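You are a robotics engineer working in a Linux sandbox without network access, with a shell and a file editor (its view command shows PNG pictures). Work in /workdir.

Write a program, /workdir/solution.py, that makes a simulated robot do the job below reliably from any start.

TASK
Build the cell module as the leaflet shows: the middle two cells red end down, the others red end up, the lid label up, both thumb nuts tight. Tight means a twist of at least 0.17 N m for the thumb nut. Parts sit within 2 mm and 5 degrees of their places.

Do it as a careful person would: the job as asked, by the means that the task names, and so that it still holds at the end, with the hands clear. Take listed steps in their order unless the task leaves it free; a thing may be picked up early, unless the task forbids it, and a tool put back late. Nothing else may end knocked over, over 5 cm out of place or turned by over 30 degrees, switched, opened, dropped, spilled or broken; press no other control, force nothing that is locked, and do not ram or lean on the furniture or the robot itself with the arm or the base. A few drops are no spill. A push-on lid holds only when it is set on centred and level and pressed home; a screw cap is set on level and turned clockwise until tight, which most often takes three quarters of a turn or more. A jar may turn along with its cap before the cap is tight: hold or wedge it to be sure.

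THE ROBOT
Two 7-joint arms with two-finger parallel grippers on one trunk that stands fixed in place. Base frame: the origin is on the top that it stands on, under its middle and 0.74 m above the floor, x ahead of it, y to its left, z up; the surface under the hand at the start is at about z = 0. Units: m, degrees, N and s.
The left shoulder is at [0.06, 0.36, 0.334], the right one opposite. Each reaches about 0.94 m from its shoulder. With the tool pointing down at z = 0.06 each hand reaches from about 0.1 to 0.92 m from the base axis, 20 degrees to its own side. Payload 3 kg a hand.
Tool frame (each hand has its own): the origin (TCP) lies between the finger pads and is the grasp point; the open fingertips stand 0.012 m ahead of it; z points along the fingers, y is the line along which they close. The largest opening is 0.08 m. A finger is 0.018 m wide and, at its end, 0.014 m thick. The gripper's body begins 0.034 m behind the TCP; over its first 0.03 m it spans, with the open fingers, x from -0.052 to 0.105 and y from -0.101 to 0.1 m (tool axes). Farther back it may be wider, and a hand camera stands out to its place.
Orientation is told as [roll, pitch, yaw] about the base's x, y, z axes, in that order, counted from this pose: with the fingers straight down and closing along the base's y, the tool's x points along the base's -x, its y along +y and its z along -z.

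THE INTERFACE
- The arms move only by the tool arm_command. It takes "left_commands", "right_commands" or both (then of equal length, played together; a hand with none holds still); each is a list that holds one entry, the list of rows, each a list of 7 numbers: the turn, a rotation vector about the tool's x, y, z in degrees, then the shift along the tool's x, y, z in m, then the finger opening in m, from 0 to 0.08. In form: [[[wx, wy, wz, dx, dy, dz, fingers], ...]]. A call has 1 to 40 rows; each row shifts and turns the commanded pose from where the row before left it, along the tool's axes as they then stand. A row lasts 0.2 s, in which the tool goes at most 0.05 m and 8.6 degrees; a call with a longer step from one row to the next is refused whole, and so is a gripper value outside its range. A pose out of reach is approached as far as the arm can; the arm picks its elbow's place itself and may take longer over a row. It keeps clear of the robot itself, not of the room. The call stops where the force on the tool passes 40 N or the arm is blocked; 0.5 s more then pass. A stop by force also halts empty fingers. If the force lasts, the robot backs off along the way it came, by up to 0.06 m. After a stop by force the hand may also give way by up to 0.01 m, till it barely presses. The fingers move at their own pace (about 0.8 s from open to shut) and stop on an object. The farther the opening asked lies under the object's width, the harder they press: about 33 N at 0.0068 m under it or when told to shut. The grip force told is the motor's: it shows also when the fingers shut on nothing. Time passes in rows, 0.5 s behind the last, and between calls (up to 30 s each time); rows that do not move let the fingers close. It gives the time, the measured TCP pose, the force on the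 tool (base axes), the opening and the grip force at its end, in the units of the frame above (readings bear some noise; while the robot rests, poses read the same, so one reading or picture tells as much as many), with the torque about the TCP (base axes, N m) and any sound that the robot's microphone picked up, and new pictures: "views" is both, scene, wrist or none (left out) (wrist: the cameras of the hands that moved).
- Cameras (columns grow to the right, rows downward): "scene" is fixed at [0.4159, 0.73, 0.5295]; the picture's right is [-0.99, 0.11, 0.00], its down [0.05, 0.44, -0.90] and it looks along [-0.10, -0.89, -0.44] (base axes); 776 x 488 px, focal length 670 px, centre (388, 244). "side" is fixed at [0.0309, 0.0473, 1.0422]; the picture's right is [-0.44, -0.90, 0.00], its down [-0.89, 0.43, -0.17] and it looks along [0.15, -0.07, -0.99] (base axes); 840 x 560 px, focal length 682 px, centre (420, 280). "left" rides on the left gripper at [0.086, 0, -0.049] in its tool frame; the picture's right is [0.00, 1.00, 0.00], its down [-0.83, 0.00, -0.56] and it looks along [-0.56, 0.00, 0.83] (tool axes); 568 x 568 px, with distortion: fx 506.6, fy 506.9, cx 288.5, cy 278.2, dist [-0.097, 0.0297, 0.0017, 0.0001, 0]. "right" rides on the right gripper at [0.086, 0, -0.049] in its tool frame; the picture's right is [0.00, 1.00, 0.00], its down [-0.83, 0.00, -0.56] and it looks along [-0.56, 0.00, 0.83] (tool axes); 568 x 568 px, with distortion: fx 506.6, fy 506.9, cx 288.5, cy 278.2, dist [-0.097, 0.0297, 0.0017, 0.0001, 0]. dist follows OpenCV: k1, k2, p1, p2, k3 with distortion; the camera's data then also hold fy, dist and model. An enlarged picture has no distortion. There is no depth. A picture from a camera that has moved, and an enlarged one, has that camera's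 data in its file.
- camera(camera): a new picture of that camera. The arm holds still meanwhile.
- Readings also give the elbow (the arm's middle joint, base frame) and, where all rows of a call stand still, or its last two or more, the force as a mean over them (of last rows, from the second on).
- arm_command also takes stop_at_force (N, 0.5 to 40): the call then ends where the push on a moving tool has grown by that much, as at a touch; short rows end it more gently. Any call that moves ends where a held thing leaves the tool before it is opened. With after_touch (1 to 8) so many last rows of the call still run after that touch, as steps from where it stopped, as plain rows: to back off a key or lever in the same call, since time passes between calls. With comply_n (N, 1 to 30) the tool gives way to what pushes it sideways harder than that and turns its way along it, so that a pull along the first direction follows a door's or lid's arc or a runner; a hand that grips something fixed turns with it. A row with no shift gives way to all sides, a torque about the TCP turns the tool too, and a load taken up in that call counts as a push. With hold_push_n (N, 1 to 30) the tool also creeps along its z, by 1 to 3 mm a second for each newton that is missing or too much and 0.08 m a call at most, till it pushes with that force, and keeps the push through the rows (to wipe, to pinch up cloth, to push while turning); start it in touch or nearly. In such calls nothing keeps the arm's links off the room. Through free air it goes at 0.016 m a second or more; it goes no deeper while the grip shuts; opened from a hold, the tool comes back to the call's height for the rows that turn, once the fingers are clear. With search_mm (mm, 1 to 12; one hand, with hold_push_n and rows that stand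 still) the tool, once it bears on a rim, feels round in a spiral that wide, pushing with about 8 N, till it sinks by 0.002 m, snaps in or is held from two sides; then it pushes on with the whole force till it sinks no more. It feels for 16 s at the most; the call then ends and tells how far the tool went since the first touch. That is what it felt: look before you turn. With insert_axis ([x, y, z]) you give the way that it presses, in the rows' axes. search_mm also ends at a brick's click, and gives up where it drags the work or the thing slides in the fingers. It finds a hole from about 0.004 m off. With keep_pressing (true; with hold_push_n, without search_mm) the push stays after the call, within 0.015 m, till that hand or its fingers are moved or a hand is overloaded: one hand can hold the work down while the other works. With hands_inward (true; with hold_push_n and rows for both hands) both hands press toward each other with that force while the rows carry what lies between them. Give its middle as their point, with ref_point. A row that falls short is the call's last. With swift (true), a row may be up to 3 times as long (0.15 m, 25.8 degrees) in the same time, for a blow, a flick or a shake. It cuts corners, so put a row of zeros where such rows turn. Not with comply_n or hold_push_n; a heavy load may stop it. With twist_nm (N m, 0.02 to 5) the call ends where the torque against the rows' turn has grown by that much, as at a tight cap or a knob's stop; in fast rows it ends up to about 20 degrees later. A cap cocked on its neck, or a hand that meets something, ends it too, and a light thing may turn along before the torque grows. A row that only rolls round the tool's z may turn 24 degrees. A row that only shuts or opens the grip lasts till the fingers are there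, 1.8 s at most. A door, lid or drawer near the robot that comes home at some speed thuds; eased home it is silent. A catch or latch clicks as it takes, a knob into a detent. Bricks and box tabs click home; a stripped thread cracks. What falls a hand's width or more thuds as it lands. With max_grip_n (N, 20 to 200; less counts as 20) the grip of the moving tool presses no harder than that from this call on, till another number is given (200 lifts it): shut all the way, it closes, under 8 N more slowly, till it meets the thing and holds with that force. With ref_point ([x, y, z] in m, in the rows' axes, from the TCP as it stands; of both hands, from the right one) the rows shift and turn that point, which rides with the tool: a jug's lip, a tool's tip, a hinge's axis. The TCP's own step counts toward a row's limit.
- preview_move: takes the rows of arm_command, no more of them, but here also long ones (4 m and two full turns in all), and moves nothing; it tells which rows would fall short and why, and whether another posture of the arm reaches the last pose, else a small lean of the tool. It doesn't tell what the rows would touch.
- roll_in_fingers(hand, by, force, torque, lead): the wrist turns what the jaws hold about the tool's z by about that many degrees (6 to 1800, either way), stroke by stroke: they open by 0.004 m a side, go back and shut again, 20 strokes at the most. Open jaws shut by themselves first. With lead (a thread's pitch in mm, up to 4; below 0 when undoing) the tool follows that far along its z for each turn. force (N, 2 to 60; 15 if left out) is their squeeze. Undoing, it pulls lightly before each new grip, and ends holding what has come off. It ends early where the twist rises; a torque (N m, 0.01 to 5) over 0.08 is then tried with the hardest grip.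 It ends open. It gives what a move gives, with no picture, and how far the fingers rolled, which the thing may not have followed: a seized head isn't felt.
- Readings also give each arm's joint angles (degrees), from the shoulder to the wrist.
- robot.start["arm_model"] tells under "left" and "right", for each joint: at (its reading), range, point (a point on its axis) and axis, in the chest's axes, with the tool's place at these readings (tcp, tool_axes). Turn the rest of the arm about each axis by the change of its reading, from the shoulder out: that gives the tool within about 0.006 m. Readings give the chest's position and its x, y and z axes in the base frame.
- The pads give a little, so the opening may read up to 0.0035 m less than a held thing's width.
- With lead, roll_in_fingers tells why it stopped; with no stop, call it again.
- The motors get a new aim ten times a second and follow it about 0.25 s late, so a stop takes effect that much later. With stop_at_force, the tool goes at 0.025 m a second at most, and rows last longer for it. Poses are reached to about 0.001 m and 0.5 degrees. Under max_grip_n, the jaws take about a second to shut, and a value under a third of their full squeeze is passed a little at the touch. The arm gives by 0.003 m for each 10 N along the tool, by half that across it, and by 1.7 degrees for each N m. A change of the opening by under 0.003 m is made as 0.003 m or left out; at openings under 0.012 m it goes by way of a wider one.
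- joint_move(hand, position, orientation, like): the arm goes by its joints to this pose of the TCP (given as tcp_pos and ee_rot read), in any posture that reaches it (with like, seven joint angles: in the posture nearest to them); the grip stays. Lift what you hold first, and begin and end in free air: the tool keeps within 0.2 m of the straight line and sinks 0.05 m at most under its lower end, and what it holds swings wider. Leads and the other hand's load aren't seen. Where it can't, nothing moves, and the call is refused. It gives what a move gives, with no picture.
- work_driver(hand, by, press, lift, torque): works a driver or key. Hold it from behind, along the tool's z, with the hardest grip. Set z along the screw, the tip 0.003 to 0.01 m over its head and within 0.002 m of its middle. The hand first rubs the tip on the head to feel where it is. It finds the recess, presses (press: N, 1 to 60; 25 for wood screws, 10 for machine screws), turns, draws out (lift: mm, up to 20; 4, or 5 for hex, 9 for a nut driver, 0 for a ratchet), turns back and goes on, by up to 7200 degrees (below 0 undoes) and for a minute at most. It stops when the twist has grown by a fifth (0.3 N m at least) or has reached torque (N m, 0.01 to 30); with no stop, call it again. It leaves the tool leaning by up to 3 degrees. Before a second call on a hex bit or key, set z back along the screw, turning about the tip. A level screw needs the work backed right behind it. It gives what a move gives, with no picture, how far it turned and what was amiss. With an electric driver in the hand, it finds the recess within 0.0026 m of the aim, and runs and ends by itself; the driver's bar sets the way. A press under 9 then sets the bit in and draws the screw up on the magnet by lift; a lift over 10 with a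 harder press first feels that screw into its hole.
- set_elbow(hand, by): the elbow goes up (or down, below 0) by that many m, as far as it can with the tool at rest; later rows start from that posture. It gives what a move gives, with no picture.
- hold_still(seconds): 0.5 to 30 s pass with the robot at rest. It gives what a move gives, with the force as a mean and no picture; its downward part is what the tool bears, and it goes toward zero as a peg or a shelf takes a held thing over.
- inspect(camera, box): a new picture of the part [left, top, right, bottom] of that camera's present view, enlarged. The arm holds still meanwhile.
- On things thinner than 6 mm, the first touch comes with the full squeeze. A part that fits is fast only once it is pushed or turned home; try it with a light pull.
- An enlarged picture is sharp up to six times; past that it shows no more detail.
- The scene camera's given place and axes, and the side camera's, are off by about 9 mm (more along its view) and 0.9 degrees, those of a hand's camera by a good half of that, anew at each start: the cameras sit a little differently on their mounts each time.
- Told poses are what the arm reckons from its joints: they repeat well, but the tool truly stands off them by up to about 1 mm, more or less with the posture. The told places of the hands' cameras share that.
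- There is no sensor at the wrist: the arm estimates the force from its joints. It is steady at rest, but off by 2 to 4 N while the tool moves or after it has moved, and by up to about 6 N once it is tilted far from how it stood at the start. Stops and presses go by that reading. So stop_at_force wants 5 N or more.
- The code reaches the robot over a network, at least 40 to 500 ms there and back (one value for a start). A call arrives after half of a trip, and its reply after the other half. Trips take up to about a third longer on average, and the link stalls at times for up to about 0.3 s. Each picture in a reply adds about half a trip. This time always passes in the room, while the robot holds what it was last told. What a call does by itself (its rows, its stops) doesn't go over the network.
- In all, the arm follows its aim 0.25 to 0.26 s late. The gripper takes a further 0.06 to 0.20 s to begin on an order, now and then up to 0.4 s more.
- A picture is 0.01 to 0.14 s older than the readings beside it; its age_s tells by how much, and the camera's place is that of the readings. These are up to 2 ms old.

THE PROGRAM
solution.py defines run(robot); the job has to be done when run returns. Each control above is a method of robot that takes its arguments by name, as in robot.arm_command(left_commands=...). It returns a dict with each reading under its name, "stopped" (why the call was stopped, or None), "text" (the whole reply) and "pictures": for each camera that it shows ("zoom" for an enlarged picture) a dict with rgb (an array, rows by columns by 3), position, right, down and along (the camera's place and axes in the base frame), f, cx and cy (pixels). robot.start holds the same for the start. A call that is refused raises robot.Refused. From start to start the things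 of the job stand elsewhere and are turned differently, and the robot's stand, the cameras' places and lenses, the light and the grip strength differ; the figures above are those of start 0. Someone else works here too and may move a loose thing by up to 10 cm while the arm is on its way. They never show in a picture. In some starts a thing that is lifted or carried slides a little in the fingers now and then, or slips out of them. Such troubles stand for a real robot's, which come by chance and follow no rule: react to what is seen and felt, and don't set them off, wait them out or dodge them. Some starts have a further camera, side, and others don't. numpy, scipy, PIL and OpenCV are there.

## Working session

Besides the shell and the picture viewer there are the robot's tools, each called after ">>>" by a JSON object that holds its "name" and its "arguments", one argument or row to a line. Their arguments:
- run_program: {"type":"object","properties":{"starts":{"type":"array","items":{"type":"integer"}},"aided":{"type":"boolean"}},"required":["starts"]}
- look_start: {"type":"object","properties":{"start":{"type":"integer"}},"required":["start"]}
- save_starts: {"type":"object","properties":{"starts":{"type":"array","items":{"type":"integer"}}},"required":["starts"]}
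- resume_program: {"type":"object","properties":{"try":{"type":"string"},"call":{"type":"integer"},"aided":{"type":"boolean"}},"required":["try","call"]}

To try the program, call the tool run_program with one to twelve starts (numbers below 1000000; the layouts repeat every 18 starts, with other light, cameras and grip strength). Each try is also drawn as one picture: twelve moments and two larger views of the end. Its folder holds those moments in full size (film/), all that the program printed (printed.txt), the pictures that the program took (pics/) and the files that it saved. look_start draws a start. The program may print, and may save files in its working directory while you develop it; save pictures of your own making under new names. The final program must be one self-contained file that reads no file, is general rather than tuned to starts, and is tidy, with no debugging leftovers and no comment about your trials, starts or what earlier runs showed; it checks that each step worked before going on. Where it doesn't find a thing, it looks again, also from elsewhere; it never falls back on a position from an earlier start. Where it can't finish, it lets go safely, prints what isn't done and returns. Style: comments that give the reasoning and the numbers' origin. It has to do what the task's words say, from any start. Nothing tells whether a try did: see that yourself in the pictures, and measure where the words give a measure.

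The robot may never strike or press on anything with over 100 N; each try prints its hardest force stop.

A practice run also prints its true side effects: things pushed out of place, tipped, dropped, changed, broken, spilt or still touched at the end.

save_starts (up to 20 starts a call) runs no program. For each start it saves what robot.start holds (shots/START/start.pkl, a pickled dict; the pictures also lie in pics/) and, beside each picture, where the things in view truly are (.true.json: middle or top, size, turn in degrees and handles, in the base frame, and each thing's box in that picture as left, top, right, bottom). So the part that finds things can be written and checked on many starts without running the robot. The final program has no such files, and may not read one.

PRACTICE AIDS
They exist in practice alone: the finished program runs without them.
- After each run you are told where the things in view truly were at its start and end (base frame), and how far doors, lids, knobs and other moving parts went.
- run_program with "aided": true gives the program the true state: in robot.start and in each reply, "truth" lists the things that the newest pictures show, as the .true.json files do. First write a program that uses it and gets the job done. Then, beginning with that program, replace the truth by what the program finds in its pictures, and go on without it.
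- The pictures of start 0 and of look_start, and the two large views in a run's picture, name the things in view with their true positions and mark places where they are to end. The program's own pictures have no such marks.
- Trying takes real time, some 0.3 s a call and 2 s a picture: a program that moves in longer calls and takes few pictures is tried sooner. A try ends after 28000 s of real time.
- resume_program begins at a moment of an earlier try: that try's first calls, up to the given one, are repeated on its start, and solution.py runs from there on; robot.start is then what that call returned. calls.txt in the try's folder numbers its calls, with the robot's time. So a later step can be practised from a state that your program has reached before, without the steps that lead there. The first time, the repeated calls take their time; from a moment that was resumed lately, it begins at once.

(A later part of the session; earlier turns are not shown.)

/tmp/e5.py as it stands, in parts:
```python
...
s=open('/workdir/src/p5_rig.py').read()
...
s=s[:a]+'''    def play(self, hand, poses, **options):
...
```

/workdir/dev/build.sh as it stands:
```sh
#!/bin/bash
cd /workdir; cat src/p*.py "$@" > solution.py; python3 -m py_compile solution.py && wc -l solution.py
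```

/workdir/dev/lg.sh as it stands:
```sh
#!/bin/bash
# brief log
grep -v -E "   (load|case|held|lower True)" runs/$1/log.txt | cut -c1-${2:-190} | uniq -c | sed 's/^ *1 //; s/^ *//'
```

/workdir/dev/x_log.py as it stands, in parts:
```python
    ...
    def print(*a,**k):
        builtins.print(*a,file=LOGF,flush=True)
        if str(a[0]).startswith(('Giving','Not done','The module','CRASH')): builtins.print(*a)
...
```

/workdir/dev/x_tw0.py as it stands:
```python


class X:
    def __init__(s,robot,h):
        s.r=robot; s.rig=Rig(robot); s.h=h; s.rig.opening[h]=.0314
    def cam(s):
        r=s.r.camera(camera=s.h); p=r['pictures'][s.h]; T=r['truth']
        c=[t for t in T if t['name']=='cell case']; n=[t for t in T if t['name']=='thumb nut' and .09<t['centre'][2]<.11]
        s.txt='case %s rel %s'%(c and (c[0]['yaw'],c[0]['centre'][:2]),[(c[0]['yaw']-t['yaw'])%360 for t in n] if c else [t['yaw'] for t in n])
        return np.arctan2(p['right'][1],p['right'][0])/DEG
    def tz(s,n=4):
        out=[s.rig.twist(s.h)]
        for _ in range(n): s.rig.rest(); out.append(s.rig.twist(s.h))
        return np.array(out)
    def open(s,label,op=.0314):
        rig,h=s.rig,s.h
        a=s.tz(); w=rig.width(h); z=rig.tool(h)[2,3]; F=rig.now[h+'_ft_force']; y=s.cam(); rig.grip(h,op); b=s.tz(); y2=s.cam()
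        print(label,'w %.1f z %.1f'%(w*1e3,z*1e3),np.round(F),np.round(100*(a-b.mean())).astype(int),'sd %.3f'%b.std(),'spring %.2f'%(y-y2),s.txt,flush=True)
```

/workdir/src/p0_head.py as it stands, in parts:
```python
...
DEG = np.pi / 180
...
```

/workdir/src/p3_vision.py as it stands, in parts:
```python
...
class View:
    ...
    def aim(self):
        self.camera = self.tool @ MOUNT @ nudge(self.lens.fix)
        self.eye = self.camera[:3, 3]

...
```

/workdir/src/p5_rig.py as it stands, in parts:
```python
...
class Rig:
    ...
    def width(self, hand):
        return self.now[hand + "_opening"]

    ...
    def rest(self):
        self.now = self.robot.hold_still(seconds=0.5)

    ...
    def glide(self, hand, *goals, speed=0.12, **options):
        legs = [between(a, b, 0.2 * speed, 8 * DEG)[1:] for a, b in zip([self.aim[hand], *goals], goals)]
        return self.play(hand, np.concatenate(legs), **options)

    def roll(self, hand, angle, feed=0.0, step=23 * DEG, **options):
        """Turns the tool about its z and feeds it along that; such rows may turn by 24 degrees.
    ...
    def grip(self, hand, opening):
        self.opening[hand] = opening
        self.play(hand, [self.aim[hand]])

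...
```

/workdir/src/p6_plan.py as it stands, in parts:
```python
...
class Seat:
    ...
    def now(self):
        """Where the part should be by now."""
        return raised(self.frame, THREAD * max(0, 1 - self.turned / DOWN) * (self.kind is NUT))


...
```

```bash
cd /workdir && dev/lg.sh 023_start24 170
```

```text
path left 4
[1143|29] survey ['right', 'left'] case(244,81) nut(387,-12) ['(-4.1,-3.0,-2.1)', '(1.2,5.7,-0.7)']
[1143|29] TIGHTEN nut 1 case -85.4
[1170|30] STRADDLE nut 1 left yaw -61 lean 0 q[4, -44, -74, -170, -65, 132, 97] sweep 48 case (-86.0, [0.244, 0.081]) rel [136.0]
[1170|30] HOLD right yaw 95 lean -35 q[-28, 33, 68, -149, -109, 181, 91] 0.07 cost 4.9
[1189|30]   wind 0.12 False sum 2128 case (-86.0, [0.244, 0.081]) rel [4.0]
['stopped in row 3 (left hand): the torque grew by the amount asked; the commanded pose is now the measured on
[1195|30]   wind 0.12 False sum 2145 case (-86.0, [0.244, 0.081]) rel [21.0]
['stopped in row 6 (left hand): the torque grew by the amount asked; the commanded pose is now the measured on
[1202|30]   wind 0.12 False sum 2182 case (-86.0, [0.244, 0.081]) rel [58.0]
[1208|30]   wind 0.12 False sum 2230 case (-86.0, [0.244, 0.081]) rel [104.0]
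['stopped in row 3 (left hand): the torque grew by the amount asked; the commanded pose is now the measured on
[1214|30]   wind 0.12 False sum 2249 case (-86.0, [0.244, 0.081]) rel [120.0]
['stopped in row 2 (left hand): the torque grew by the amount asked; the commanded pose is now the measured on
[1219|30]   wind 0.12 False sum 2251 case (-86.0, [0.244, 0.081]) rel [122.0]
path right 5
nut: nut 1 does not come tight; trying again
[1234|31] TIGHTEN nut 1 case -85.4
[1240|32] STRADDLE nut 1 left yaw -61 lean 0 q[4, -44, -74, -170, -65, 133, 97] sweep 48 case (-86.0, [0.244, 0.081]) rel [122.0]
[1240|32] HOLD right yaw 95 lean -35 q[-28, 33, 68, -149, -109, 181, 91] 0.07 cost 4.9
['stopped in row 2 (left hand): the torque grew by the amount asked; the commanded pose is now the measured on
[1257|32]   wind 0.12 False sum 2254 case (-86.0, [0.244, 0.081]) rel [123.0]
['stopped in row 2 (left hand): the torque grew by the amount asked; the commanded pose is now the measured on
[1262|32]   wind 0.12 False sum 2258 case (-86.0, [0.244, 0.081]) rel [124.0]
['stopped in row 3 (left hand): the torque grew by the amount asked; the commanded pose is now the measured on
[1268|32]   wind 0.12 False sum 2264 case (-86.0, [0.244, 0.081]) rel [126.0]
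['stopped in row 3 (left hand): the torque grew by the amount asked; the commanded pose is now the measured on
[1273|32]   wind 0.12 False sum 2276 case (-86.0, [0.244, 0.081]) rel [132.0]
[1280|32]   wind 0.12 False sum 2324 case (-86.0, [0.244, 0.081]) rel [166.0]
['stopped in row 3 (left hand): the torque grew by the amount asked; the commanded pose is now the measured on
[1285|32]   wind 0.12 False sum 2343 case (-86.0, [0.244, 0.081]) rel [3.0]
path right 4
nut: nut 1 does not come tight; trying again
[1299|33] TIGHTEN nut 1 case -85.4
[1306|34] STRADDLE nut 1 left yaw -61 lean 0 q[4, -44, -74, -170, -65, 133, 97] sweep 48 case (-86.0, [0.244, 0.081]) rel [2.0]
[1306|34] HOLD right yaw 95 lean -35 q[-28, 33, 68, -149, -109, 181, 91] 0.07 cost 4.9
['stopped in row 2 (left hand): the torque grew by the amount asked; the commanded pose is now the measured on
[1324|34]   wind 0.12 False sum 2344 case (-85.0, [0.244, 0.081]) rel [2.0]
['stopped in row 2 (left hand): the torque grew by the amount asked; the commanded pose is now the measured on
[1329|34]   wind 0.12 False sum 2345 case (-86.0, [0.244, 0.081]) rel [177.0]
['stopped in row 5 (left hand): the torque grew by the amount asked; the commanded pose is now the measured on
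[1335|34]   wind 0.12 False sum 2379 case (-86.0, [0.244, 0.081]) rel [13.0]
['stopped in row 3 (left hand): the torque grew by the amount asked; the commanded pose is now the measured on
[1340|34]   wind 0.12 False sum 2385 case (-86.0, [0.244, 0.081]) rel [17.0]
['stopped in row 2 (left hand): the torque grew by the amount asked; the commanded pose is now the measured on
[1345|34]   wind 0.12 False sum 2388 case (-86.0, [0.244, 0.081]) rel [14.0]
['stopped in row 3 (left hand): the torque grew by the amount asked; the commanded pose is now the measured on
[1351|34]   wind 0.12 False sum 2405 case (-86.0, [0.244, 0.081]) rel [24.0]
path right 5
nut: nut 1 does not come tight; trying again
[1364|35] TIGHTEN nut 1 case -85.4
[1370|35] STRADDLE nut 1 left yaw -61 lean 0 q[4, -44, -74, -170, -65, 133, 97] sweep 48 case (-86.0, [0.244, 0.081]) rel [23.0]
[1370|35] HOLD right yaw 95 lean -35 q[-28, 33, 68, -149, -109, 181, 91] 0.07 cost 4.9
path right 6
['stopped in row 2 (left hand): the torque grew by the amount asked; the commanded pose is now the measured on
[1389|36]   wind 0.12 False sum 2407 case (-85.0, [0.244, 0.081]) rel [24.0]
['stopped in row 2 (left hand): the torque grew by the amount asked; the commanded pose is now the measured on
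[1394|36]   wind 0.12 False sum 2407 case (-85.0, [0.244, 0.081]) rel [24.0]
['stopped in row 2 (left hand): the torque grew by the amount asked; the commanded pose is now the measured on
[1399|36]   wind 0.12 False sum 2408 case (-85.0, [0.244, 0.081]) rel [20.0]
['stopped in row 3 (left hand): the torque grew by the amount asked; the commanded pose is now the measured on
[1404|36]   wind 0.12 False sum 2417 case (-85.0, [0.244, 0.081]) rel [21.0]
[1411|36]   wind 0.12 False sum 2465 case (-86.0, [0.244, 0.081]) rel [31.0]
['stopped in row 2 (left hand): the torque grew by the amount asked; the commanded pose is now the measured on
[1416|36]   wind 0.12 False sum 2467 case (-86.0, [0.244, 0.081]) rel [32.0]
nut: nut 1 does not come tight; trying again
[1428|36] TIGHTEN nut 1 case -85.4
[1434|37] STRADDLE nut 1 left yaw -61 lean 0 q[4, -44, -74, -170, -65, 132, 97] sweep 48 case (-86.0, [0.244, 0.081]) rel [31.0]
[1434|37] HOLD right yaw 95 lean -35 q[-28, 33, 68, -149, -109, 181, 91] 0.07 cost 4.9
path right 5
['stopped in row 2 (left hand): the torque grew by the amount asked; the commanded pose is now the measured on
[1452|38]   wind 0.12 False sum 2469 case (-85.0, [0.244, 0.081]) rel [33.0]
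['stopped in row 3 (left hand): the torque grew by the amount asked; the commanded pose is now the measured on
[1458|38]   wind 0.12 False sum 2479 case (-85.0, [0.244, 0.081]) rel [40.0]
['stopped in row 3 (left hand): the torque grew by the amount asked; the commanded pose is now the measured on
[1463|38]   wind 0.12 False sum 2494 case (-85.0, [0.244, 0.081]) rel [44.0]
['stopped in row 3 (left hand): the torque grew by the amount asked; the commanded pose is now the measured on
[1468|38]   wind 0.12 False sum 2507 case (-86.0, [0.244, 0.081]) rel [43.0]
['stopped in row 2 (left hand): the torque grew by the amount asked; the commanded pose is now the measured on
[1473|38]   wind 0.12 False sum 2510 case (-85.0, [0.244, 0.081]) rel [38.0]
['stopped in row 2 (left hand): the torque grew by the amount asked; the commanded pose is now the measured on
[1478|38]   wind 0.12 False sum 2516 case (-85.0, [0.244, 0.081]) rel [37.0]
path right 6
nut: nut 1 does not come tight; trying again
[1493|39] TIGHTEN nut 1 case -85.3
[1500|39] STRADDLE nut 1 left yaw -61 lean 0 q[4, -44, -74, -170, -65, 132, 97] sweep 48 case (-85.0, [0.244, 0.081]) rel [36.0]
[1500|39] HOLD right yaw 95 lean -35 q[-28, 33, 68, -149, -109, 181, 91] 0.07 cost 4.9
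path right 6
['stopped in row 2 (left hand): the torque grew by the amount asked; the commanded pose is now the measured on
[1521|40]   wind 0.12 False sum 2520 case (-85.0, [0.244, 0.081]) rel [35.0]
[1528|40]   wind 0.12 False sum 2568 case (-86.0, [0.244, 0.081]) rel [47.0]
['stopped in row 2 (left hand): the torque grew by the amount asked; the commanded pose is now the measured on
[1533|40]   wind 0.12 False sum 2569 case (-86.0, [0.244, 0.08]) rel [47.0]
['stopped in row 2 (left hand): the torque grew by the amount asked; the commanded pose is now the measured on
[1538|40]   wind 0.12 False sum 2570 case (-85.0, [0.244, 0.08]) rel [48.0]
['stopped in row 2 (left hand): the torque grew by the amount asked; the commanded pose is now the measured on
[1543|40]   wind 0.12 False sum 2571 case (-85.0, [0.244, 0.08]) rel [48.0]
['stopped in row 4 (left hand): the torque grew by the amount asked; the commanded pose is now the measured on
[1548|40]   wind 0.12 False sum 2589 case (-86.0, [0.244, 0.08]) rel [47.0]
path right 5
nut: nut 1 does not come tight; trying again
[1561|41] TIGHTEN nut 1 case -85.3
[1568|42] STRADDLE nut 1 left yaw -61 lean 0 q[4, -44, -74, -170, -65, 132, 97] sweep 48 case (-86.0, [0.244, 0.08]) rel [46.0]
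[1568|42] HOLD right yaw 95 lean -35 q[-28, 32, 68, -149, -109, 181, 91] 0.07 cost 4.9
path right 7
['stopped in row 3 (left hand): the torque grew by the amount asked; the commanded pose is now the measured on
[1588|42]   wind 0.12 False sum 2596 case (-85.0, [0.244, 0.08]) rel [40.0]
['stopped in row 3 (left hand): the torque grew by the amount asked; the commanded pose is now the measured on
[1593|42]   wind 0.12 False sum 2607 case (-85.0, [0.244, 0.08]) rel [43.0]
['stopped in row 2 (left hand): the torque grew by the amount asked; the commanded pose is now the measured on
[1598|42]   wind 0.12 False sum 2609 case (-85.0, [0.244, 0.08]) rel [37.0]
['stopped in row 2 (left hand): the torque grew by the amount asked; the commanded pose is now the measured on
[1603|42]   wind 0.12 False sum 2613 case (-85.0, [0.244, 0.08]) rel [36.0]
['stopped in row 3 (left hand): the torque grew by the amount asked; the commanded pose is now the measured on
[1608|42]   wind 0.12 False sum 2620 case (-85.0, [0.244, 0.08]) rel [38.0]
['stopped in row 3 (left hand): the torque grew by the amount asked; the commanded pose is now the measured on
[1614|42]   wind 0.12 False sum 2626 case (-85.0, [0.244, 0.08]) rel [37.0]
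path right 5
nut: nut 1 does not come tight; trying again
[1626|43] TIGHTEN nut 1 case -85.3
[1633|44] STRADDLE nut 1 left yaw -61 lean 0 q[4, -44, -74, -170, -65, 132, 97] sweep 48 case (-85.0, [0.244, 0.08]) rel [37.0]
[1633|44] HOLD right yaw 95 lean -35 q[-28, 33, 68, -149, -109, 181, 91] 0.07 cost 4.9
['stopped in row 2 (left hand): the torque grew by the amount asked; the commanded pose is now the measured on
[1650|44]   wind 0.12 False sum 2628 case (-85.0, [0.244, 0.08]) rel [34.0]
['stopped in row 3 (left hand): the torque grew by the amount asked; the commanded pose is now the measured on
[1655|44]   wind 0.12 False sum 2634 case (-85.0, [0.244, 0.08]) rel [37.0]
['stopped in row 2 (left hand): the torque grew by the amount asked; the commanded pose is now the measured on
[1660|44]   wind 0.12 False sum 2639 case (-85.0, [0.244, 0.08]) rel [36.0]
['stopped in row 3 (left hand): the torque grew by the amount asked; the commanded pose is now the measured on
[1665|44]   wind 0.12 False sum 2649 case (-85.0, [0.244, 0.08]) rel [41.0]
['stopped in row 3 (left hand): the torque grew by the amount asked; the commanded pose is now the measured on
[1670|44]   wind 0.12 False sum 2658 case (-85.0, [0.244, 0.08]) rel [40.0]
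['stopped in row 3 (left hand): the torque grew by the amount asked; the commanded pose is now the measured on
[1676|44]   wind 0.12 False sum 2667 case (-85.0, [0.244, 0.08]) rel [40.0]
path right 5
nut: nut 1 does not come tight; trying again
[1689|45] TIGHTEN nut 1 case -85.3
[1695|45] STRADDLE nut 1 left yaw -61 lean 0 q[4, -45, -74, -170, -65, 132, 97] sweep 48 case (-85.0, [0.244, 0.08]) rel [40.0]
[1695|45] HOLD right yaw 95 lean -35 q[-28, 32, 68, -149, -109, 181, 91] 0.07 cost 4.9
path right 6
['stopped in row 3 (left hand): the torque grew by the amount asked; the commanded pose is now the measured on
[1715|46]   wind 0.12 False sum 2677 case (-85.0, [0.244, 0.08]) rel [42.0]
['stopped in row 3 (left hand): the torque grew by the amount asked; the commanded pose is now the measured on
[1721|46]   wind 0.12 False sum 2686 case (-85.0, [0.244, 0.08]) rel [41.0]
['stopped in row 3 (left hand): the torque grew by the amount asked; the commanded pose is now the measured on
[1726|46]   wind 0.12 False sum 2695 case (-85.0, [0.244, 0.08]) rel [40.0]
['stopped in row 4 (left hand): the torque grew by the amount asked; the commanded pose is now the measured on
[1731|46]   wind 0.12 False sum 2709 case (-85.0, [0.244, 0.08]) rel [45.0]
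['stopped in row 4 (left hand): the torque grew by the amount asked; the commanded pose is now the measured on
[1738|46]   wind 0.12 False sum 2730 case (-85.0, [0.244, 0.08]) rel [48.0]
['stopped in row 2 (left hand): the torque grew by the amount asked; the commanded pose is now the measured on
[1742|46]   wind 0.12 False sum 2733 case (-85.0, [0.244, 0.08]) rel [48.0]
path right 6
nut: nut 1 does not come tight; trying again
[1756|47] TIGHTEN nut 1 case -85.1
[1770|48] STRADDLE nut 1 left yaw -61 lean 0 q[4, -45, -74, -170, -65, 132, 97] sweep 48 case (-85.0, [0.244, 0.08]) rel [47.0]
[1770|48] HOLD right yaw 95 lean -35 q[-28, 32, 68, -149, -109, 181, 91] 0.07 cost 4.9
path right 4
['stopped in row 2 (left hand): the torque grew by the amount asked; the commanded pose is now the measured on
[1788|48]   wind 0.12 False sum 2734 case (-85.0, [0.244, 0.08]) rel [47.0]
['stopped in row 6 (left hand): the torque grew by the amount asked; the commanded pose is now the measured on
[1794|48]   wind 0.12 False sum 2775 case (-85.0, [0.244, 0.08]) rel [49.0]
['stopped in row 2 (left hand): the torque grew by the amount asked; the commanded pose is now the measured on
[1801|48]   wind 0.12 False sum 2786 case (-85.0, [0.244, 0.08]) rel [47.0]
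['stopped in row 2 (left hand): the torque grew by the amount asked; the commanded pose is now the measured on
[1805|48]   wind 0.12 False sum 2787 case (-85.0, [0.244, 0.08]) rel [47.0]
['stopped in row 2 (left hand): the torque grew by the amount asked; the commanded pose is now the measured on
[1810|48]   wind 0.12 False sum 2790 case (-85.0, [0.243, 0.08]) rel [47.0]
['stopped in row 2 (left hand): the torque grew by the amount asked; the commanded pose is now the measured on
[1815|48]   wind 0.12 False sum 2791 case (-85.0, [0.243, 0.08]) rel [42.0]
nut: nut 1 does not come tight; trying again
[1827|48] TIGHTEN nut 1 case -85.1
[1834|49] STRADDLE nut 1 left yaw -61 lean 0 q[4, -45, -74, -170, -65, 132, 97] sweep 48 case (-85.0, [0.243, 0.08]) rel [42.0]
[1834|49] HOLD right yaw 95 lean -35 q[-28, 32, 68, -149, -109, 181, 91] 0.07 cost 4.9
right a move was refused: it found no way there; nothing moved [-1, -30, 1, -100, 0, 70, 44] [-28, 32, 68, -149, -109, 181, 91]
path right 5
['stopped in row 3 (left hand): the torque grew by the amount asked; the commanded pose is now the measured on
[1853|50]   wind 0.12 False sum 2800 case (-85.0, [0.243, 0.08]) rel [41.0]
['stopped in row 2 (left hand): the torque grew by the amount asked; the commanded pose is now the measured on
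[1858|50]   wind 0.12 False sum 2805 case (-85.0, [0.243, 0.08]) rel [37.0]
['stopped in row 3 (left hand): the torque grew by the amount asked; the commanded pose is now the measured on
[1864|50]   wind 0.12 False sum 2813 case (-85.0, [0.243, 0.08]) rel [39.0]
['stopped in row 3 (left hand): the torque grew by the amount asked; the commanded pose is now the measured on
[1869|50]   wind 0.12 False sum 2823 case (-85.0, [0.243, 0.08]) rel [41.0]
['stopped in row 6 (left hand): the torque grew by the amount asked; the commanded pose is now the measured on
[1876|50]   wind 0.12 False sum 2866 case (-85.0, [0.243, 0.08]) rel [49.0]
['stopped in row 2 (left hand): the torque grew by the amount asked; the commanded pose is now the measured on
[1881|50]   wind 0.12 False sum 2868 case (-85.0, [0.243, 0.08]) rel [49.0]
path right 6
nut: nut 1 does not come tight; trying again
[1895|51] TIGHTEN nut 1 case -85.1
[1901|51] STRADDLE nut 1 left yaw -61 lean 0 q[4, -45, -75, -170, -65, 132, 97] sweep 48 case (-85.0, [0.243, 0.08]) rel [48.0]
[1901|51] HOLD right yaw 95 lean -35 q[-28, 32, 68, -149, -109, 181, 91] 0.07 cost 4.9
path right 5
['stopped in row 2 (left hand): the torque grew by the amount asked; the commanded pose is now the measured on
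[1919|52]   wind 0.12 False sum 2869 case (-85.0, [0.243, 0.08]) rel [48.0]
['stopped in row 4 (left hand): the torque grew by the amount asked; the commanded pose is now the measured on
[1926|52]   wind 0.12 False sum 2891 case (-85.0, [0.243, 0.08]) rel [49.0]
['stopped in row 2 (left hand): the torque grew by the amount asked; the commanded pose is now the measured on
[1930|52]   wind 0.12 False sum 2895 case (-85.0, [0.243, 0.08]) rel [49.0]
['stopped in row 3 (left hand): the torque grew by the amount asked; the commanded pose is now the measured on
[1936|52]   wind 0.12 False sum 2900 case (-85.0, [0.243, 0.08]) rel [42.0]
['stopped in row 2 (left hand): the torque grew by the amount asked; the commanded pose is now the measured on
[1940|52]   wind 0.12 False sum 2903 case (-85.0, [0.243, 0.08]) rel [37.0]
['stopped in row 3 (left hand): the torque grew by the amount asked; the commanded pose is now the measured on
[1946|52]   wind 0.12 False sum 2909 case (-85.0, [0.243, 0.08]) rel [38.0]
path right 5
nut: nut 1 does not come tight; trying again
Giving up: nut failed again and again.
Not done: nut 1.
[1963|53] end 30
```

```bash
cd /workdir && awk '$2>1168 && $2<1192' runs/023_start24/calls.txt | tr '\n' ';'; grep -A1 "PICK" runs/016_start24/log.txt | grep -o -E " (left|right) yaw|held w.*" | tr '\n' ' '; grep -v "torque grew" runs/023_start24/log.txt | grep "\['" | head -3; cat > dev/x_tw1.py <<'E'
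def extra(t): return [l[:90] for l in t.split('\n') if not l.startswith(('left','right','chest','clock','head','stops so far'))]
def run(robot):
    x=X(robot,'left'); rig=x.rig; h='left'; S=rig.aim[h]; rig.opening['right']=0
    def stroke(n,label):
        out=[]
        for k in range(n):
            rig.grip(h,0); g=rig.now[h+'_grip_force']; w=rig.width(h); F=np.round(rig.now[h+'_ft_force']).astype(int)
            rig.roll(h,48*DEG,0,8*DEG); e=extra(rig.now['text']); t=rig.now[h+'_torque'][2]; F2=np.round(rig.now[h+'_ft_force']).astype(int); w2=rig.width(h)
            rig.grip(h,.0314); t-=rig.now[h+'_torque'][2]; rig.glide(h,S); x.cam()
            print(label,g,'w %.1f>%.1f'%(w*1e3,w2*1e3),F,F2,'%.2f'%t,x.txt,e or '')
    print(rig.now['right_grip_force'],rig.width('right'),S[:3,3])
    rig.grip('right',.07); stroke(4,'free')
    rig.grip('right',0); stroke(6,'held')
E
dev/build.sh dev/x_tw0.py dev/x_tw1.py
```

```text
539 1169.6 s arm_command;540 1169.7 s camera;541 1171.0 s arm_command;542 1173.3 s joint_move;543 1175.4 s joint_move;544 1177.3 s joint_move;545 1178.1 s arm_command;546 1181.4 s arm_command;547 1182.9 s arm_command;548 1183.9 s arm_command;549 1185.7 s arm_command;550 1187.2 s arm_command;551 1188.1 s arm_command;552 1189.3 s arm_command;553 1189.4 s camera;554 1190.7 s arm_command; right yaw held w 0.0205 20.4  right yaw held w 0.0208 21.5  right yaw held w 0.0208 21.4  right yaw held w 0.0208 20.9  right yaw held w 0.0208 21.0  right yaw  right yaw held w 0.0205 21.4  left yaw held w 0.0208 21.3  left yaw held w 0.0539 20.4  left yaw held w 0.0536 21.0  left yaw held w 0.0536 20.4  right yaw held w 0.0239 20.9  right yaw held w 0.0242 20.9 [1143|29] survey ['right', 'left'] case(244,81) nut(387,-12) ['(-4.1,-3.0,-2.1)', '(1.2,5.7,-0.7)']
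2203 solution.py
```

>>> {"name": "resume_program", "arguments": {
  "try": "023_start24",
  "call": 547,
  "aided": true
}}

```text
start 24: the program ran to its end; ended at 1248 s after 52 calls; force stops 0; side effects: bm plate is still touched; bm lid is still touched; picture: runs/024_start24/film.png
truly, at the start (base frame, m): cell case middle [0.245, 0.081, 0.051], turned -86.0 degrees; battery cell middle [0.033, 0.161, 0.035], turned 161.0 degrees; battery cell middle [0.228, 0.259, 0.041], turned -92.0 degrees; battery cell middle [0.28, 0.307, 0.041], turned -92.0 degrees; battery cell middle [0.227, 0.209, 0.041], turned -92.0 degrees; battery cell middle [0.278, 0.257, 0.041], turned -92.0 degrees; battery cell middle [0.329, 0.057, 0.035], turned -39.0 degrees; contact plate middle [0.117, -0.201, 0.004], turned 147.0 degrees; module lid middle [0.297, -0.116, 0.006], turned -131.0 degrees; thumb nut middle [0.317, 0.131, 0.007], turned -9.0 degrees; thumb nut middle [0.387, -0.013, 0.007], turned 101.0 degrees; leaflet middle [0.519, -0.081, 0.133], turned -89.0 degrees; cell block middle [0.253, 0.258, 0.012], turned -92.0 degrees
truly, at the end (base frame, m): cell case middle [0.244, 0.081, 0.051], turned -86.0 degrees; battery cell middle [0.259, 0.057, 0.039], turned 8.0 degrees; battery cell middle [0.255, 0.107, 0.039], turned -133.0 degrees; battery cell middle [0.232, 0.08, 0.039], turned -102.0 degrees; battery cell middle [0.234, 0.055, 0.039], turned -133.0 degrees; battery cell middle [0.23, 0.105, 0.039], turned -155.0 degrees; contact plate middle [0.244, 0.081, 0.078], turned 95.0 degrees; module lid middle [0.244, 0.081, 0.088], turned -85.0 degrees; thumb nut middle [0.241, 0.13, 0.1], turned 41.0 degrees; thumb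 nut middle [0.387, -0.013, 0.007], turned 101.0 degrees; cell block middle [0.253, 0.257, 0.012], turned -92.0 degrees; leaflet middle [0.519, -0.081, 0.133], turned -89.0 degrees
20.7 0.0539 [0.2403 0.1297 0.1101]
free 21.3 w 24.2>24.2 [ 2 -1  2] [ 1 -2  1] -0.02 case (-86.0, [0.244, 0.081]) rel [4.0] 
free 20.7 w 24.2>24.2 [ 0 -1  2] [-1 -1  2] 0.01 case (-86.0, [0.244, 0.081]) rel [52.0] 
free 21.0 w 24.2>23.9 [-1 -1  2] [-1 -2  2] 0.17 case (-86.0, [0.244, 0.081]) rel [75.0] 
free 21.0 w 23.9>23.9 [0 2 2] [-1 -1  1] 0.13 case (-86.0, [0.244, 0.081]) rel [76.0] 
held 20.7 w 23.9>23.9 [ 0 -1  0] [0 0 3] 0.02 case (-86.0, [0.244, 0.081]) rel [123.0] 
held 21.2 w 23.9>23.9 [0 0 2] [-1 -1  3] 0.13 case (-86.0, [0.244, 0.081]) rel [166.0] 
held 21.0 w 23.9>23.6 [-1  0  1] [0 0 3] 0.09 case (-86.0, [0.244, 0.081]) rel [209.0] 
held 21.0 w 23.9>24.2 [1 0 0] [ 0 -1  1] -0.06 case (-86.0, [0.244, 0.081]) rel [221.0] 
held 21.0 w 24.2>24.2 [ 0 -1  0] [ 0 -2  1] 0.07 case (-86.0, [0.244, 0.081]) rel [228.0] 
held 21.0 w 24.2>24.2 [ 0 -1  2] [ 0 -2  3] 0.09 case (-86.0, [0.244, 0.081]) rel [233.0]
```

```bash
cd /workdir && cat > dev/x_tw1.py <<'E'
def run(robot):
    x=X(robot,'left'); rig=x.rig; h='left'; S=rig.aim[h]; rig.opening['right']=0; ims=[]
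    def stroke(n,label):
        for k in range(n):
            rig.grip(h,0); rig.roll(h,48*DEG,0,16*DEG); rig.grip(h,.0314); rig.glide(h,S); x.cam(); print(label,x.txt[-14:],end=';')
        print()
    def shot(label):
        rig.rest(); r=robot.camera(camera='right'); T=r['truth']
        print(label,[(t['name'][-4:],t['centre'][2],t['tilt'],t['foot_top_z']) for t in T if t['name'] in('module lid','contact plate','cell case')],rig.now['right_tcp_pos'],rig.now['right_ee_rot'],rig.now['right_ft_force'],rig.now['right_torque'])
        p=robot.camera(camera='scene')['pictures']['scene']; d=np.array([.244,.081,.08])-p['position']; u=p['cx']+p['f']*(d@p['right'])/(d@p['along']); v=p['cy']+p['f']*(d@p['down'])/(d@p['along'])
        z=robot.inspect(camera='scene',box=[int(u-55),int(v-45),int(u+55),int(v+45)])['pictures']['zoom']['rgb']
        cv2.imwrite('r_%s.png'%label,r['pictures']['right']['rgb'][:,:,::-1]); cv2.imwrite('s_%s.png'%label,z[:,:,::-1])
    shot('0'); rig.grip('right',.07); stroke(3,'free'); shot('a')
    rig.grip('right',0); shot('b'); stroke(1,'held'); rig.grip('right',.07); stroke(2,'free'); shot('c')
    rig.grip('right',0); stroke(4,'held'); shot('d'); rig.grip('right',.07); shot('e'); stroke(1,'free')
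E
dev/build.sh dev/x_tw0.py dev/x_tw1.py
```

```text
2205 solution.py
```

>>> {"name": "resume_program", "arguments": {
  "try": "023_start24",
  "call": 547,
  "aided": true
}}

```text
start 24: the program ran to its end; ended at 1259 s after 84 calls; force stops 0; side effects: none; picture: runs/025_start24/film.png
truly, at the start (base frame, m): cell case middle [0.245, 0.081, 0.051], turned -86.0 degrees; battery cell middle [0.033, 0.161, 0.035], turned 161.0 degrees; battery cell middle [0.228, 0.259, 0.041], turned -92.0 degrees; battery cell middle [0.28, 0.307, 0.041], turned -92.0 degrees; battery cell middle [0.227, 0.209, 0.041], turned -92.0 degrees; battery cell middle [0.278, 0.257, 0.041], turned -92.0 degrees; battery cell middle [0.329, 0.057, 0.035], turned -39.0 degrees; contact plate middle [0.117, -0.201, 0.004], turned 147.0 degrees; module lid middle [0.297, -0.116, 0.006], turned -131.0 degrees; thumb nut middle [0.317, 0.131, 0.007], turned -9.0 degrees; thumb nut middle [0.387, -0.013, 0.007], turned 101.0 degrees; leaflet middle [0.519, -0.081, 0.133], turned -89.0 degrees; cell block middle [0.253, 0.258, 0.012], turned -92.0 degrees
truly, at the end (base frame, m): cell case middle [0.244, 0.081, 0.051], turned -86.0 degrees; battery cell middle [0.258, 0.057, 0.039], turned 8.0 degrees; battery cell middle [0.255, 0.107, 0.039], turned -133.0 degrees; battery cell middle [0.232, 0.08, 0.039], turned -102.0 degrees; battery cell middle [0.233, 0.055, 0.039], turned -133.0 degrees; battery cell middle [0.23, 0.105, 0.039], turned -155.0 degrees; contact plate middle [0.244, 0.081, 0.078], turned 94.0 degrees; module lid middle [0.244, 0.081, 0.088], turned -86.0 degrees; thumb nut middle [0.241, 0.13, 0.1], turned 46.0 degrees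; thumb nut middle [0.387, -0.013, 0.007], turned 101.0 degrees; cell block middle [0.253, 0.257, 0.012], turned -92.0 degrees; leaflet middle [0.519, -0.081, 0.133], turned -89.0 degrees
0 [('case', 0.051, 0, [0.0, 0.103]), ('late', 0.078, 0, [0.074, 0.082]), (' lid', 0.088, 0, [0.082, 0.094])] [0.2487, 0.0322, 0.0896] [-0.1, -35.0, 94.7] [-0.3, 0.5, 0.0] [0.02, -0.14, -0.01]
free 81]) rel [4.0];free 1]) rel [52.0];free 1]) rel [75.0];
a [('case', 0.051, 0, [0.0, 0.103]), ('late', 0.078, 0, [0.074, 0.082]), (' lid', 0.088, 0, [0.082, 0.094])] [0.2487, 0.0322, 0.0896] [-0.1, -35.0, 94.7] [-0.3, 0.4, -0.1] [0.0, -0.1, 0.0]
b [('case', 0.051, 0, [0.0, 0.103]), ('late', 0.078, 0, [0.074, 0.083]), (' lid', 0.088, 1, [0.082, 0.095])] [0.2486, 0.0322, 0.0899] [-0.1, -34.9, 94.7] [-0.3, 1.0, -0.2] [-0.08, -0.04, 0.0]
held ]) rel [122.0];
free ]) rel [122.0];free ]) rel [122.0];
c [('case', 0.051, 0, [0.0, 0.103]), ('late', 0.078, 0, [0.074, 0.082]), (' lid', 0.088, 0, [0.082, 0.094])] [0.2485, 0.0322, 0.0898] [-0.1, -34.9, 94.7] [-0.4, 0.5, -0.4] [-0.05, -0.05, 0.0]
held ]) rel [166.0];held ]) rel [209.0];held ]) rel [226.0];held ]) rel [228.0];
d [('case', 0.051, 0, [0.0, 0.103]), ('late', 0.078, 1, [0.073, 0.083]), (' lid', 0.088, 1, [0.081, 0.095])] [0.2481, 0.0321, 0.0903] [0.1, -34.8, 94.6] [-0.5, -0.2, 4.3] [-0.01, -0.06, -0.05]
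e [('case', 0.051, 0, [0.0, 0.103]), ('late', 0.078, 0, [0.074, 0.082]), (' lid', 0.088, 0, [0.082, 0.094])] [0.2481, 0.0321, 0.0903] [0.1, -34.8, 94.6] [-0.6, -0.3, 0.0] [0.03, -0.06, -0.04]
free ]) rel [228.0];
```

```bash
cd /workdir && rm -f v/m.png && python3 - <<'E'
import cv2,numpy as np
R='runs/025_start24/'
g=lambda n:(255*(cv2.imread(R+n)/255.)**.6).astype(np.uint8)
top=np.hstack([cv2.resize(g('s_%s.png'%k),(568,465)) for k in 'abd']); bot=np.hstack([g('r_%s.png'%k) for k in 'abd'])
cv2.imwrite('v/m.png',np.vstack([top,bot]))
E
```

```text
(no output)
```

View /workdir/v/m.png

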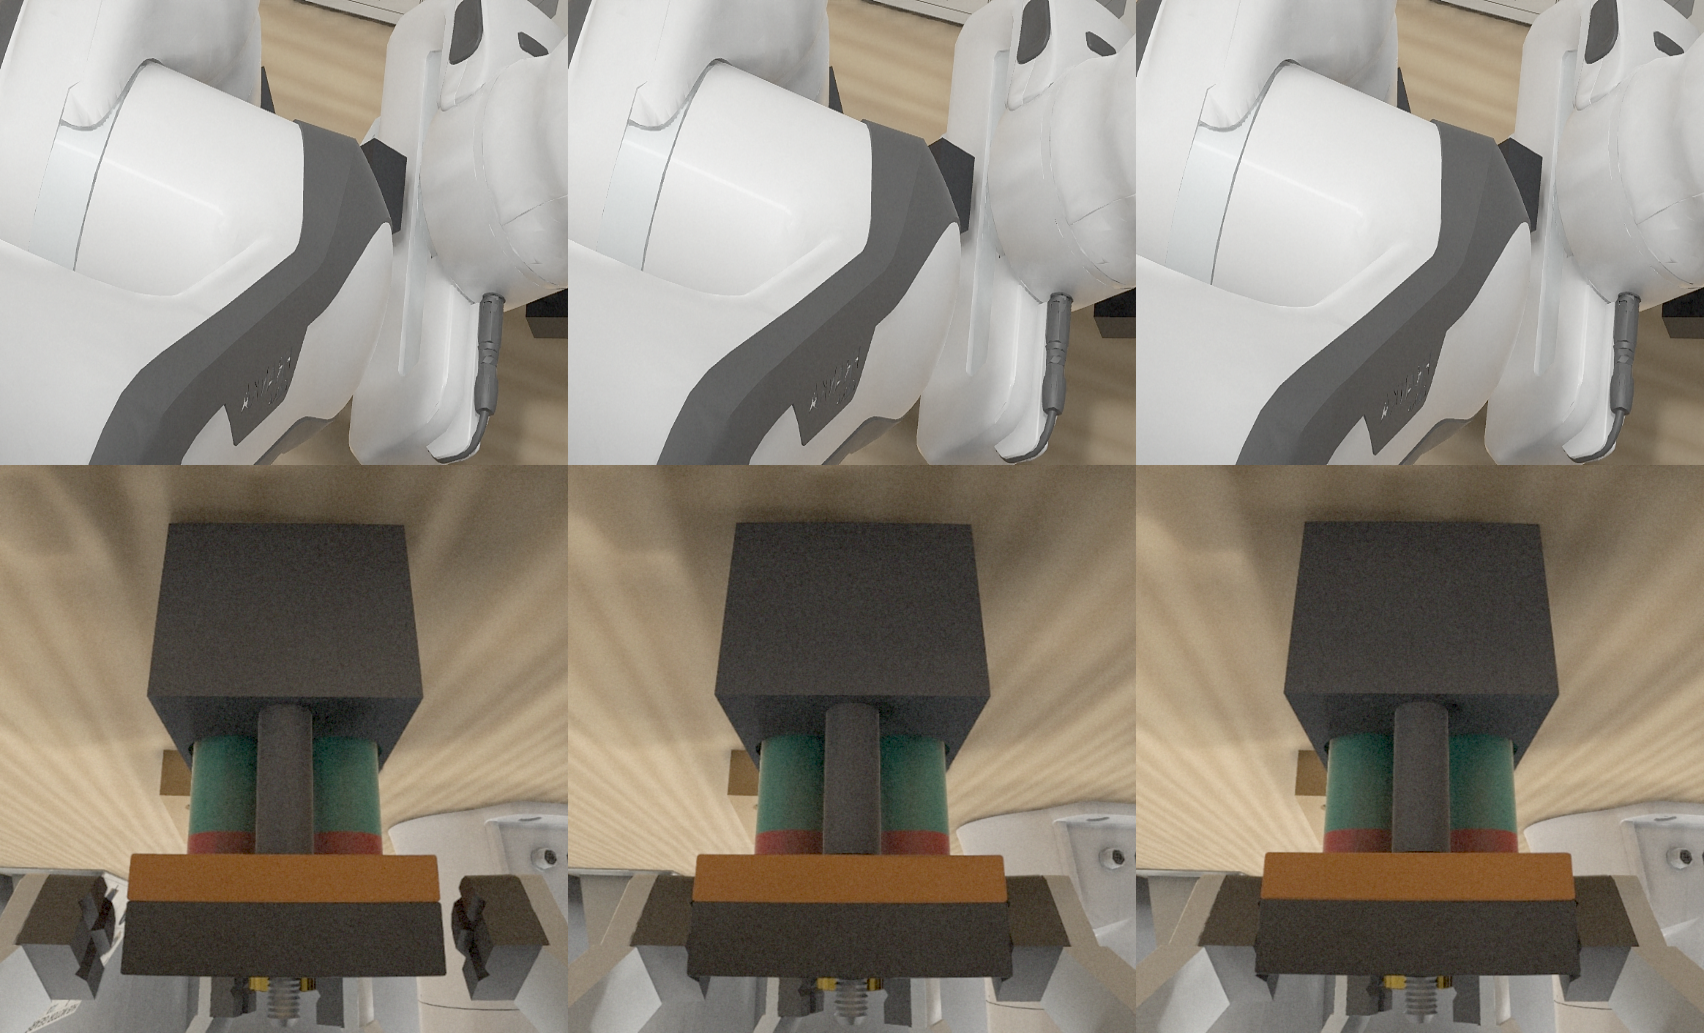

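```bash
cd /workdir; ls; wc -l src/*; cat dev/build.sh; ls dev
```

```text
__pycache__
bak
dev
pics
runs
shots
solution.py
src
start0
tools_layout.py
v
    90 src/p0_head.py
   310 src/p1_arm.py
   221 src/p2_parts.py
   227 src/p3_vision.py
   226 src/p4_scene.py
   104 src/p5_rig.py
   351 src/p6_plan.py
   643 src/p7_job.py
  2172 total
#!/bin/bash
cd /workdir; cat src/p*.py "$@" > solution.py; python3 -m py_compile solution.py && wc -l solution.py
base.py
base2.py
build.sh
camvar.py
col.npy
e1.py
ed.py
fit0.py
fix.pkl
kin0.py
lg.sh
lib.py
m1.py
m2.py
m3.py
meas.pkl
meas.py
mock.py
rect.py
show.py
t_base.py
t_cal.py
t_col.py
t_dbg.py
t_det.py
t_gap.py
t_ik.py
t_l4.py
t_l5.py
t_lab.py
t_load.py
t_load2.py
t_load3.py
t_nut.py
t_plot.py
t_reach.py
t_room.py
t_self.py
t_self2.py
t_self3.py
t_self4.py
t_sits.py
t_slab.py
t_yaw.py
t_zoom.py
v1.py
v2.py
x_base.py
x_h1.py
x_log.py
x_probe.py
x_res.py
x_self.py
x_survey.py
x_tw0.py
x_tw1.py
```

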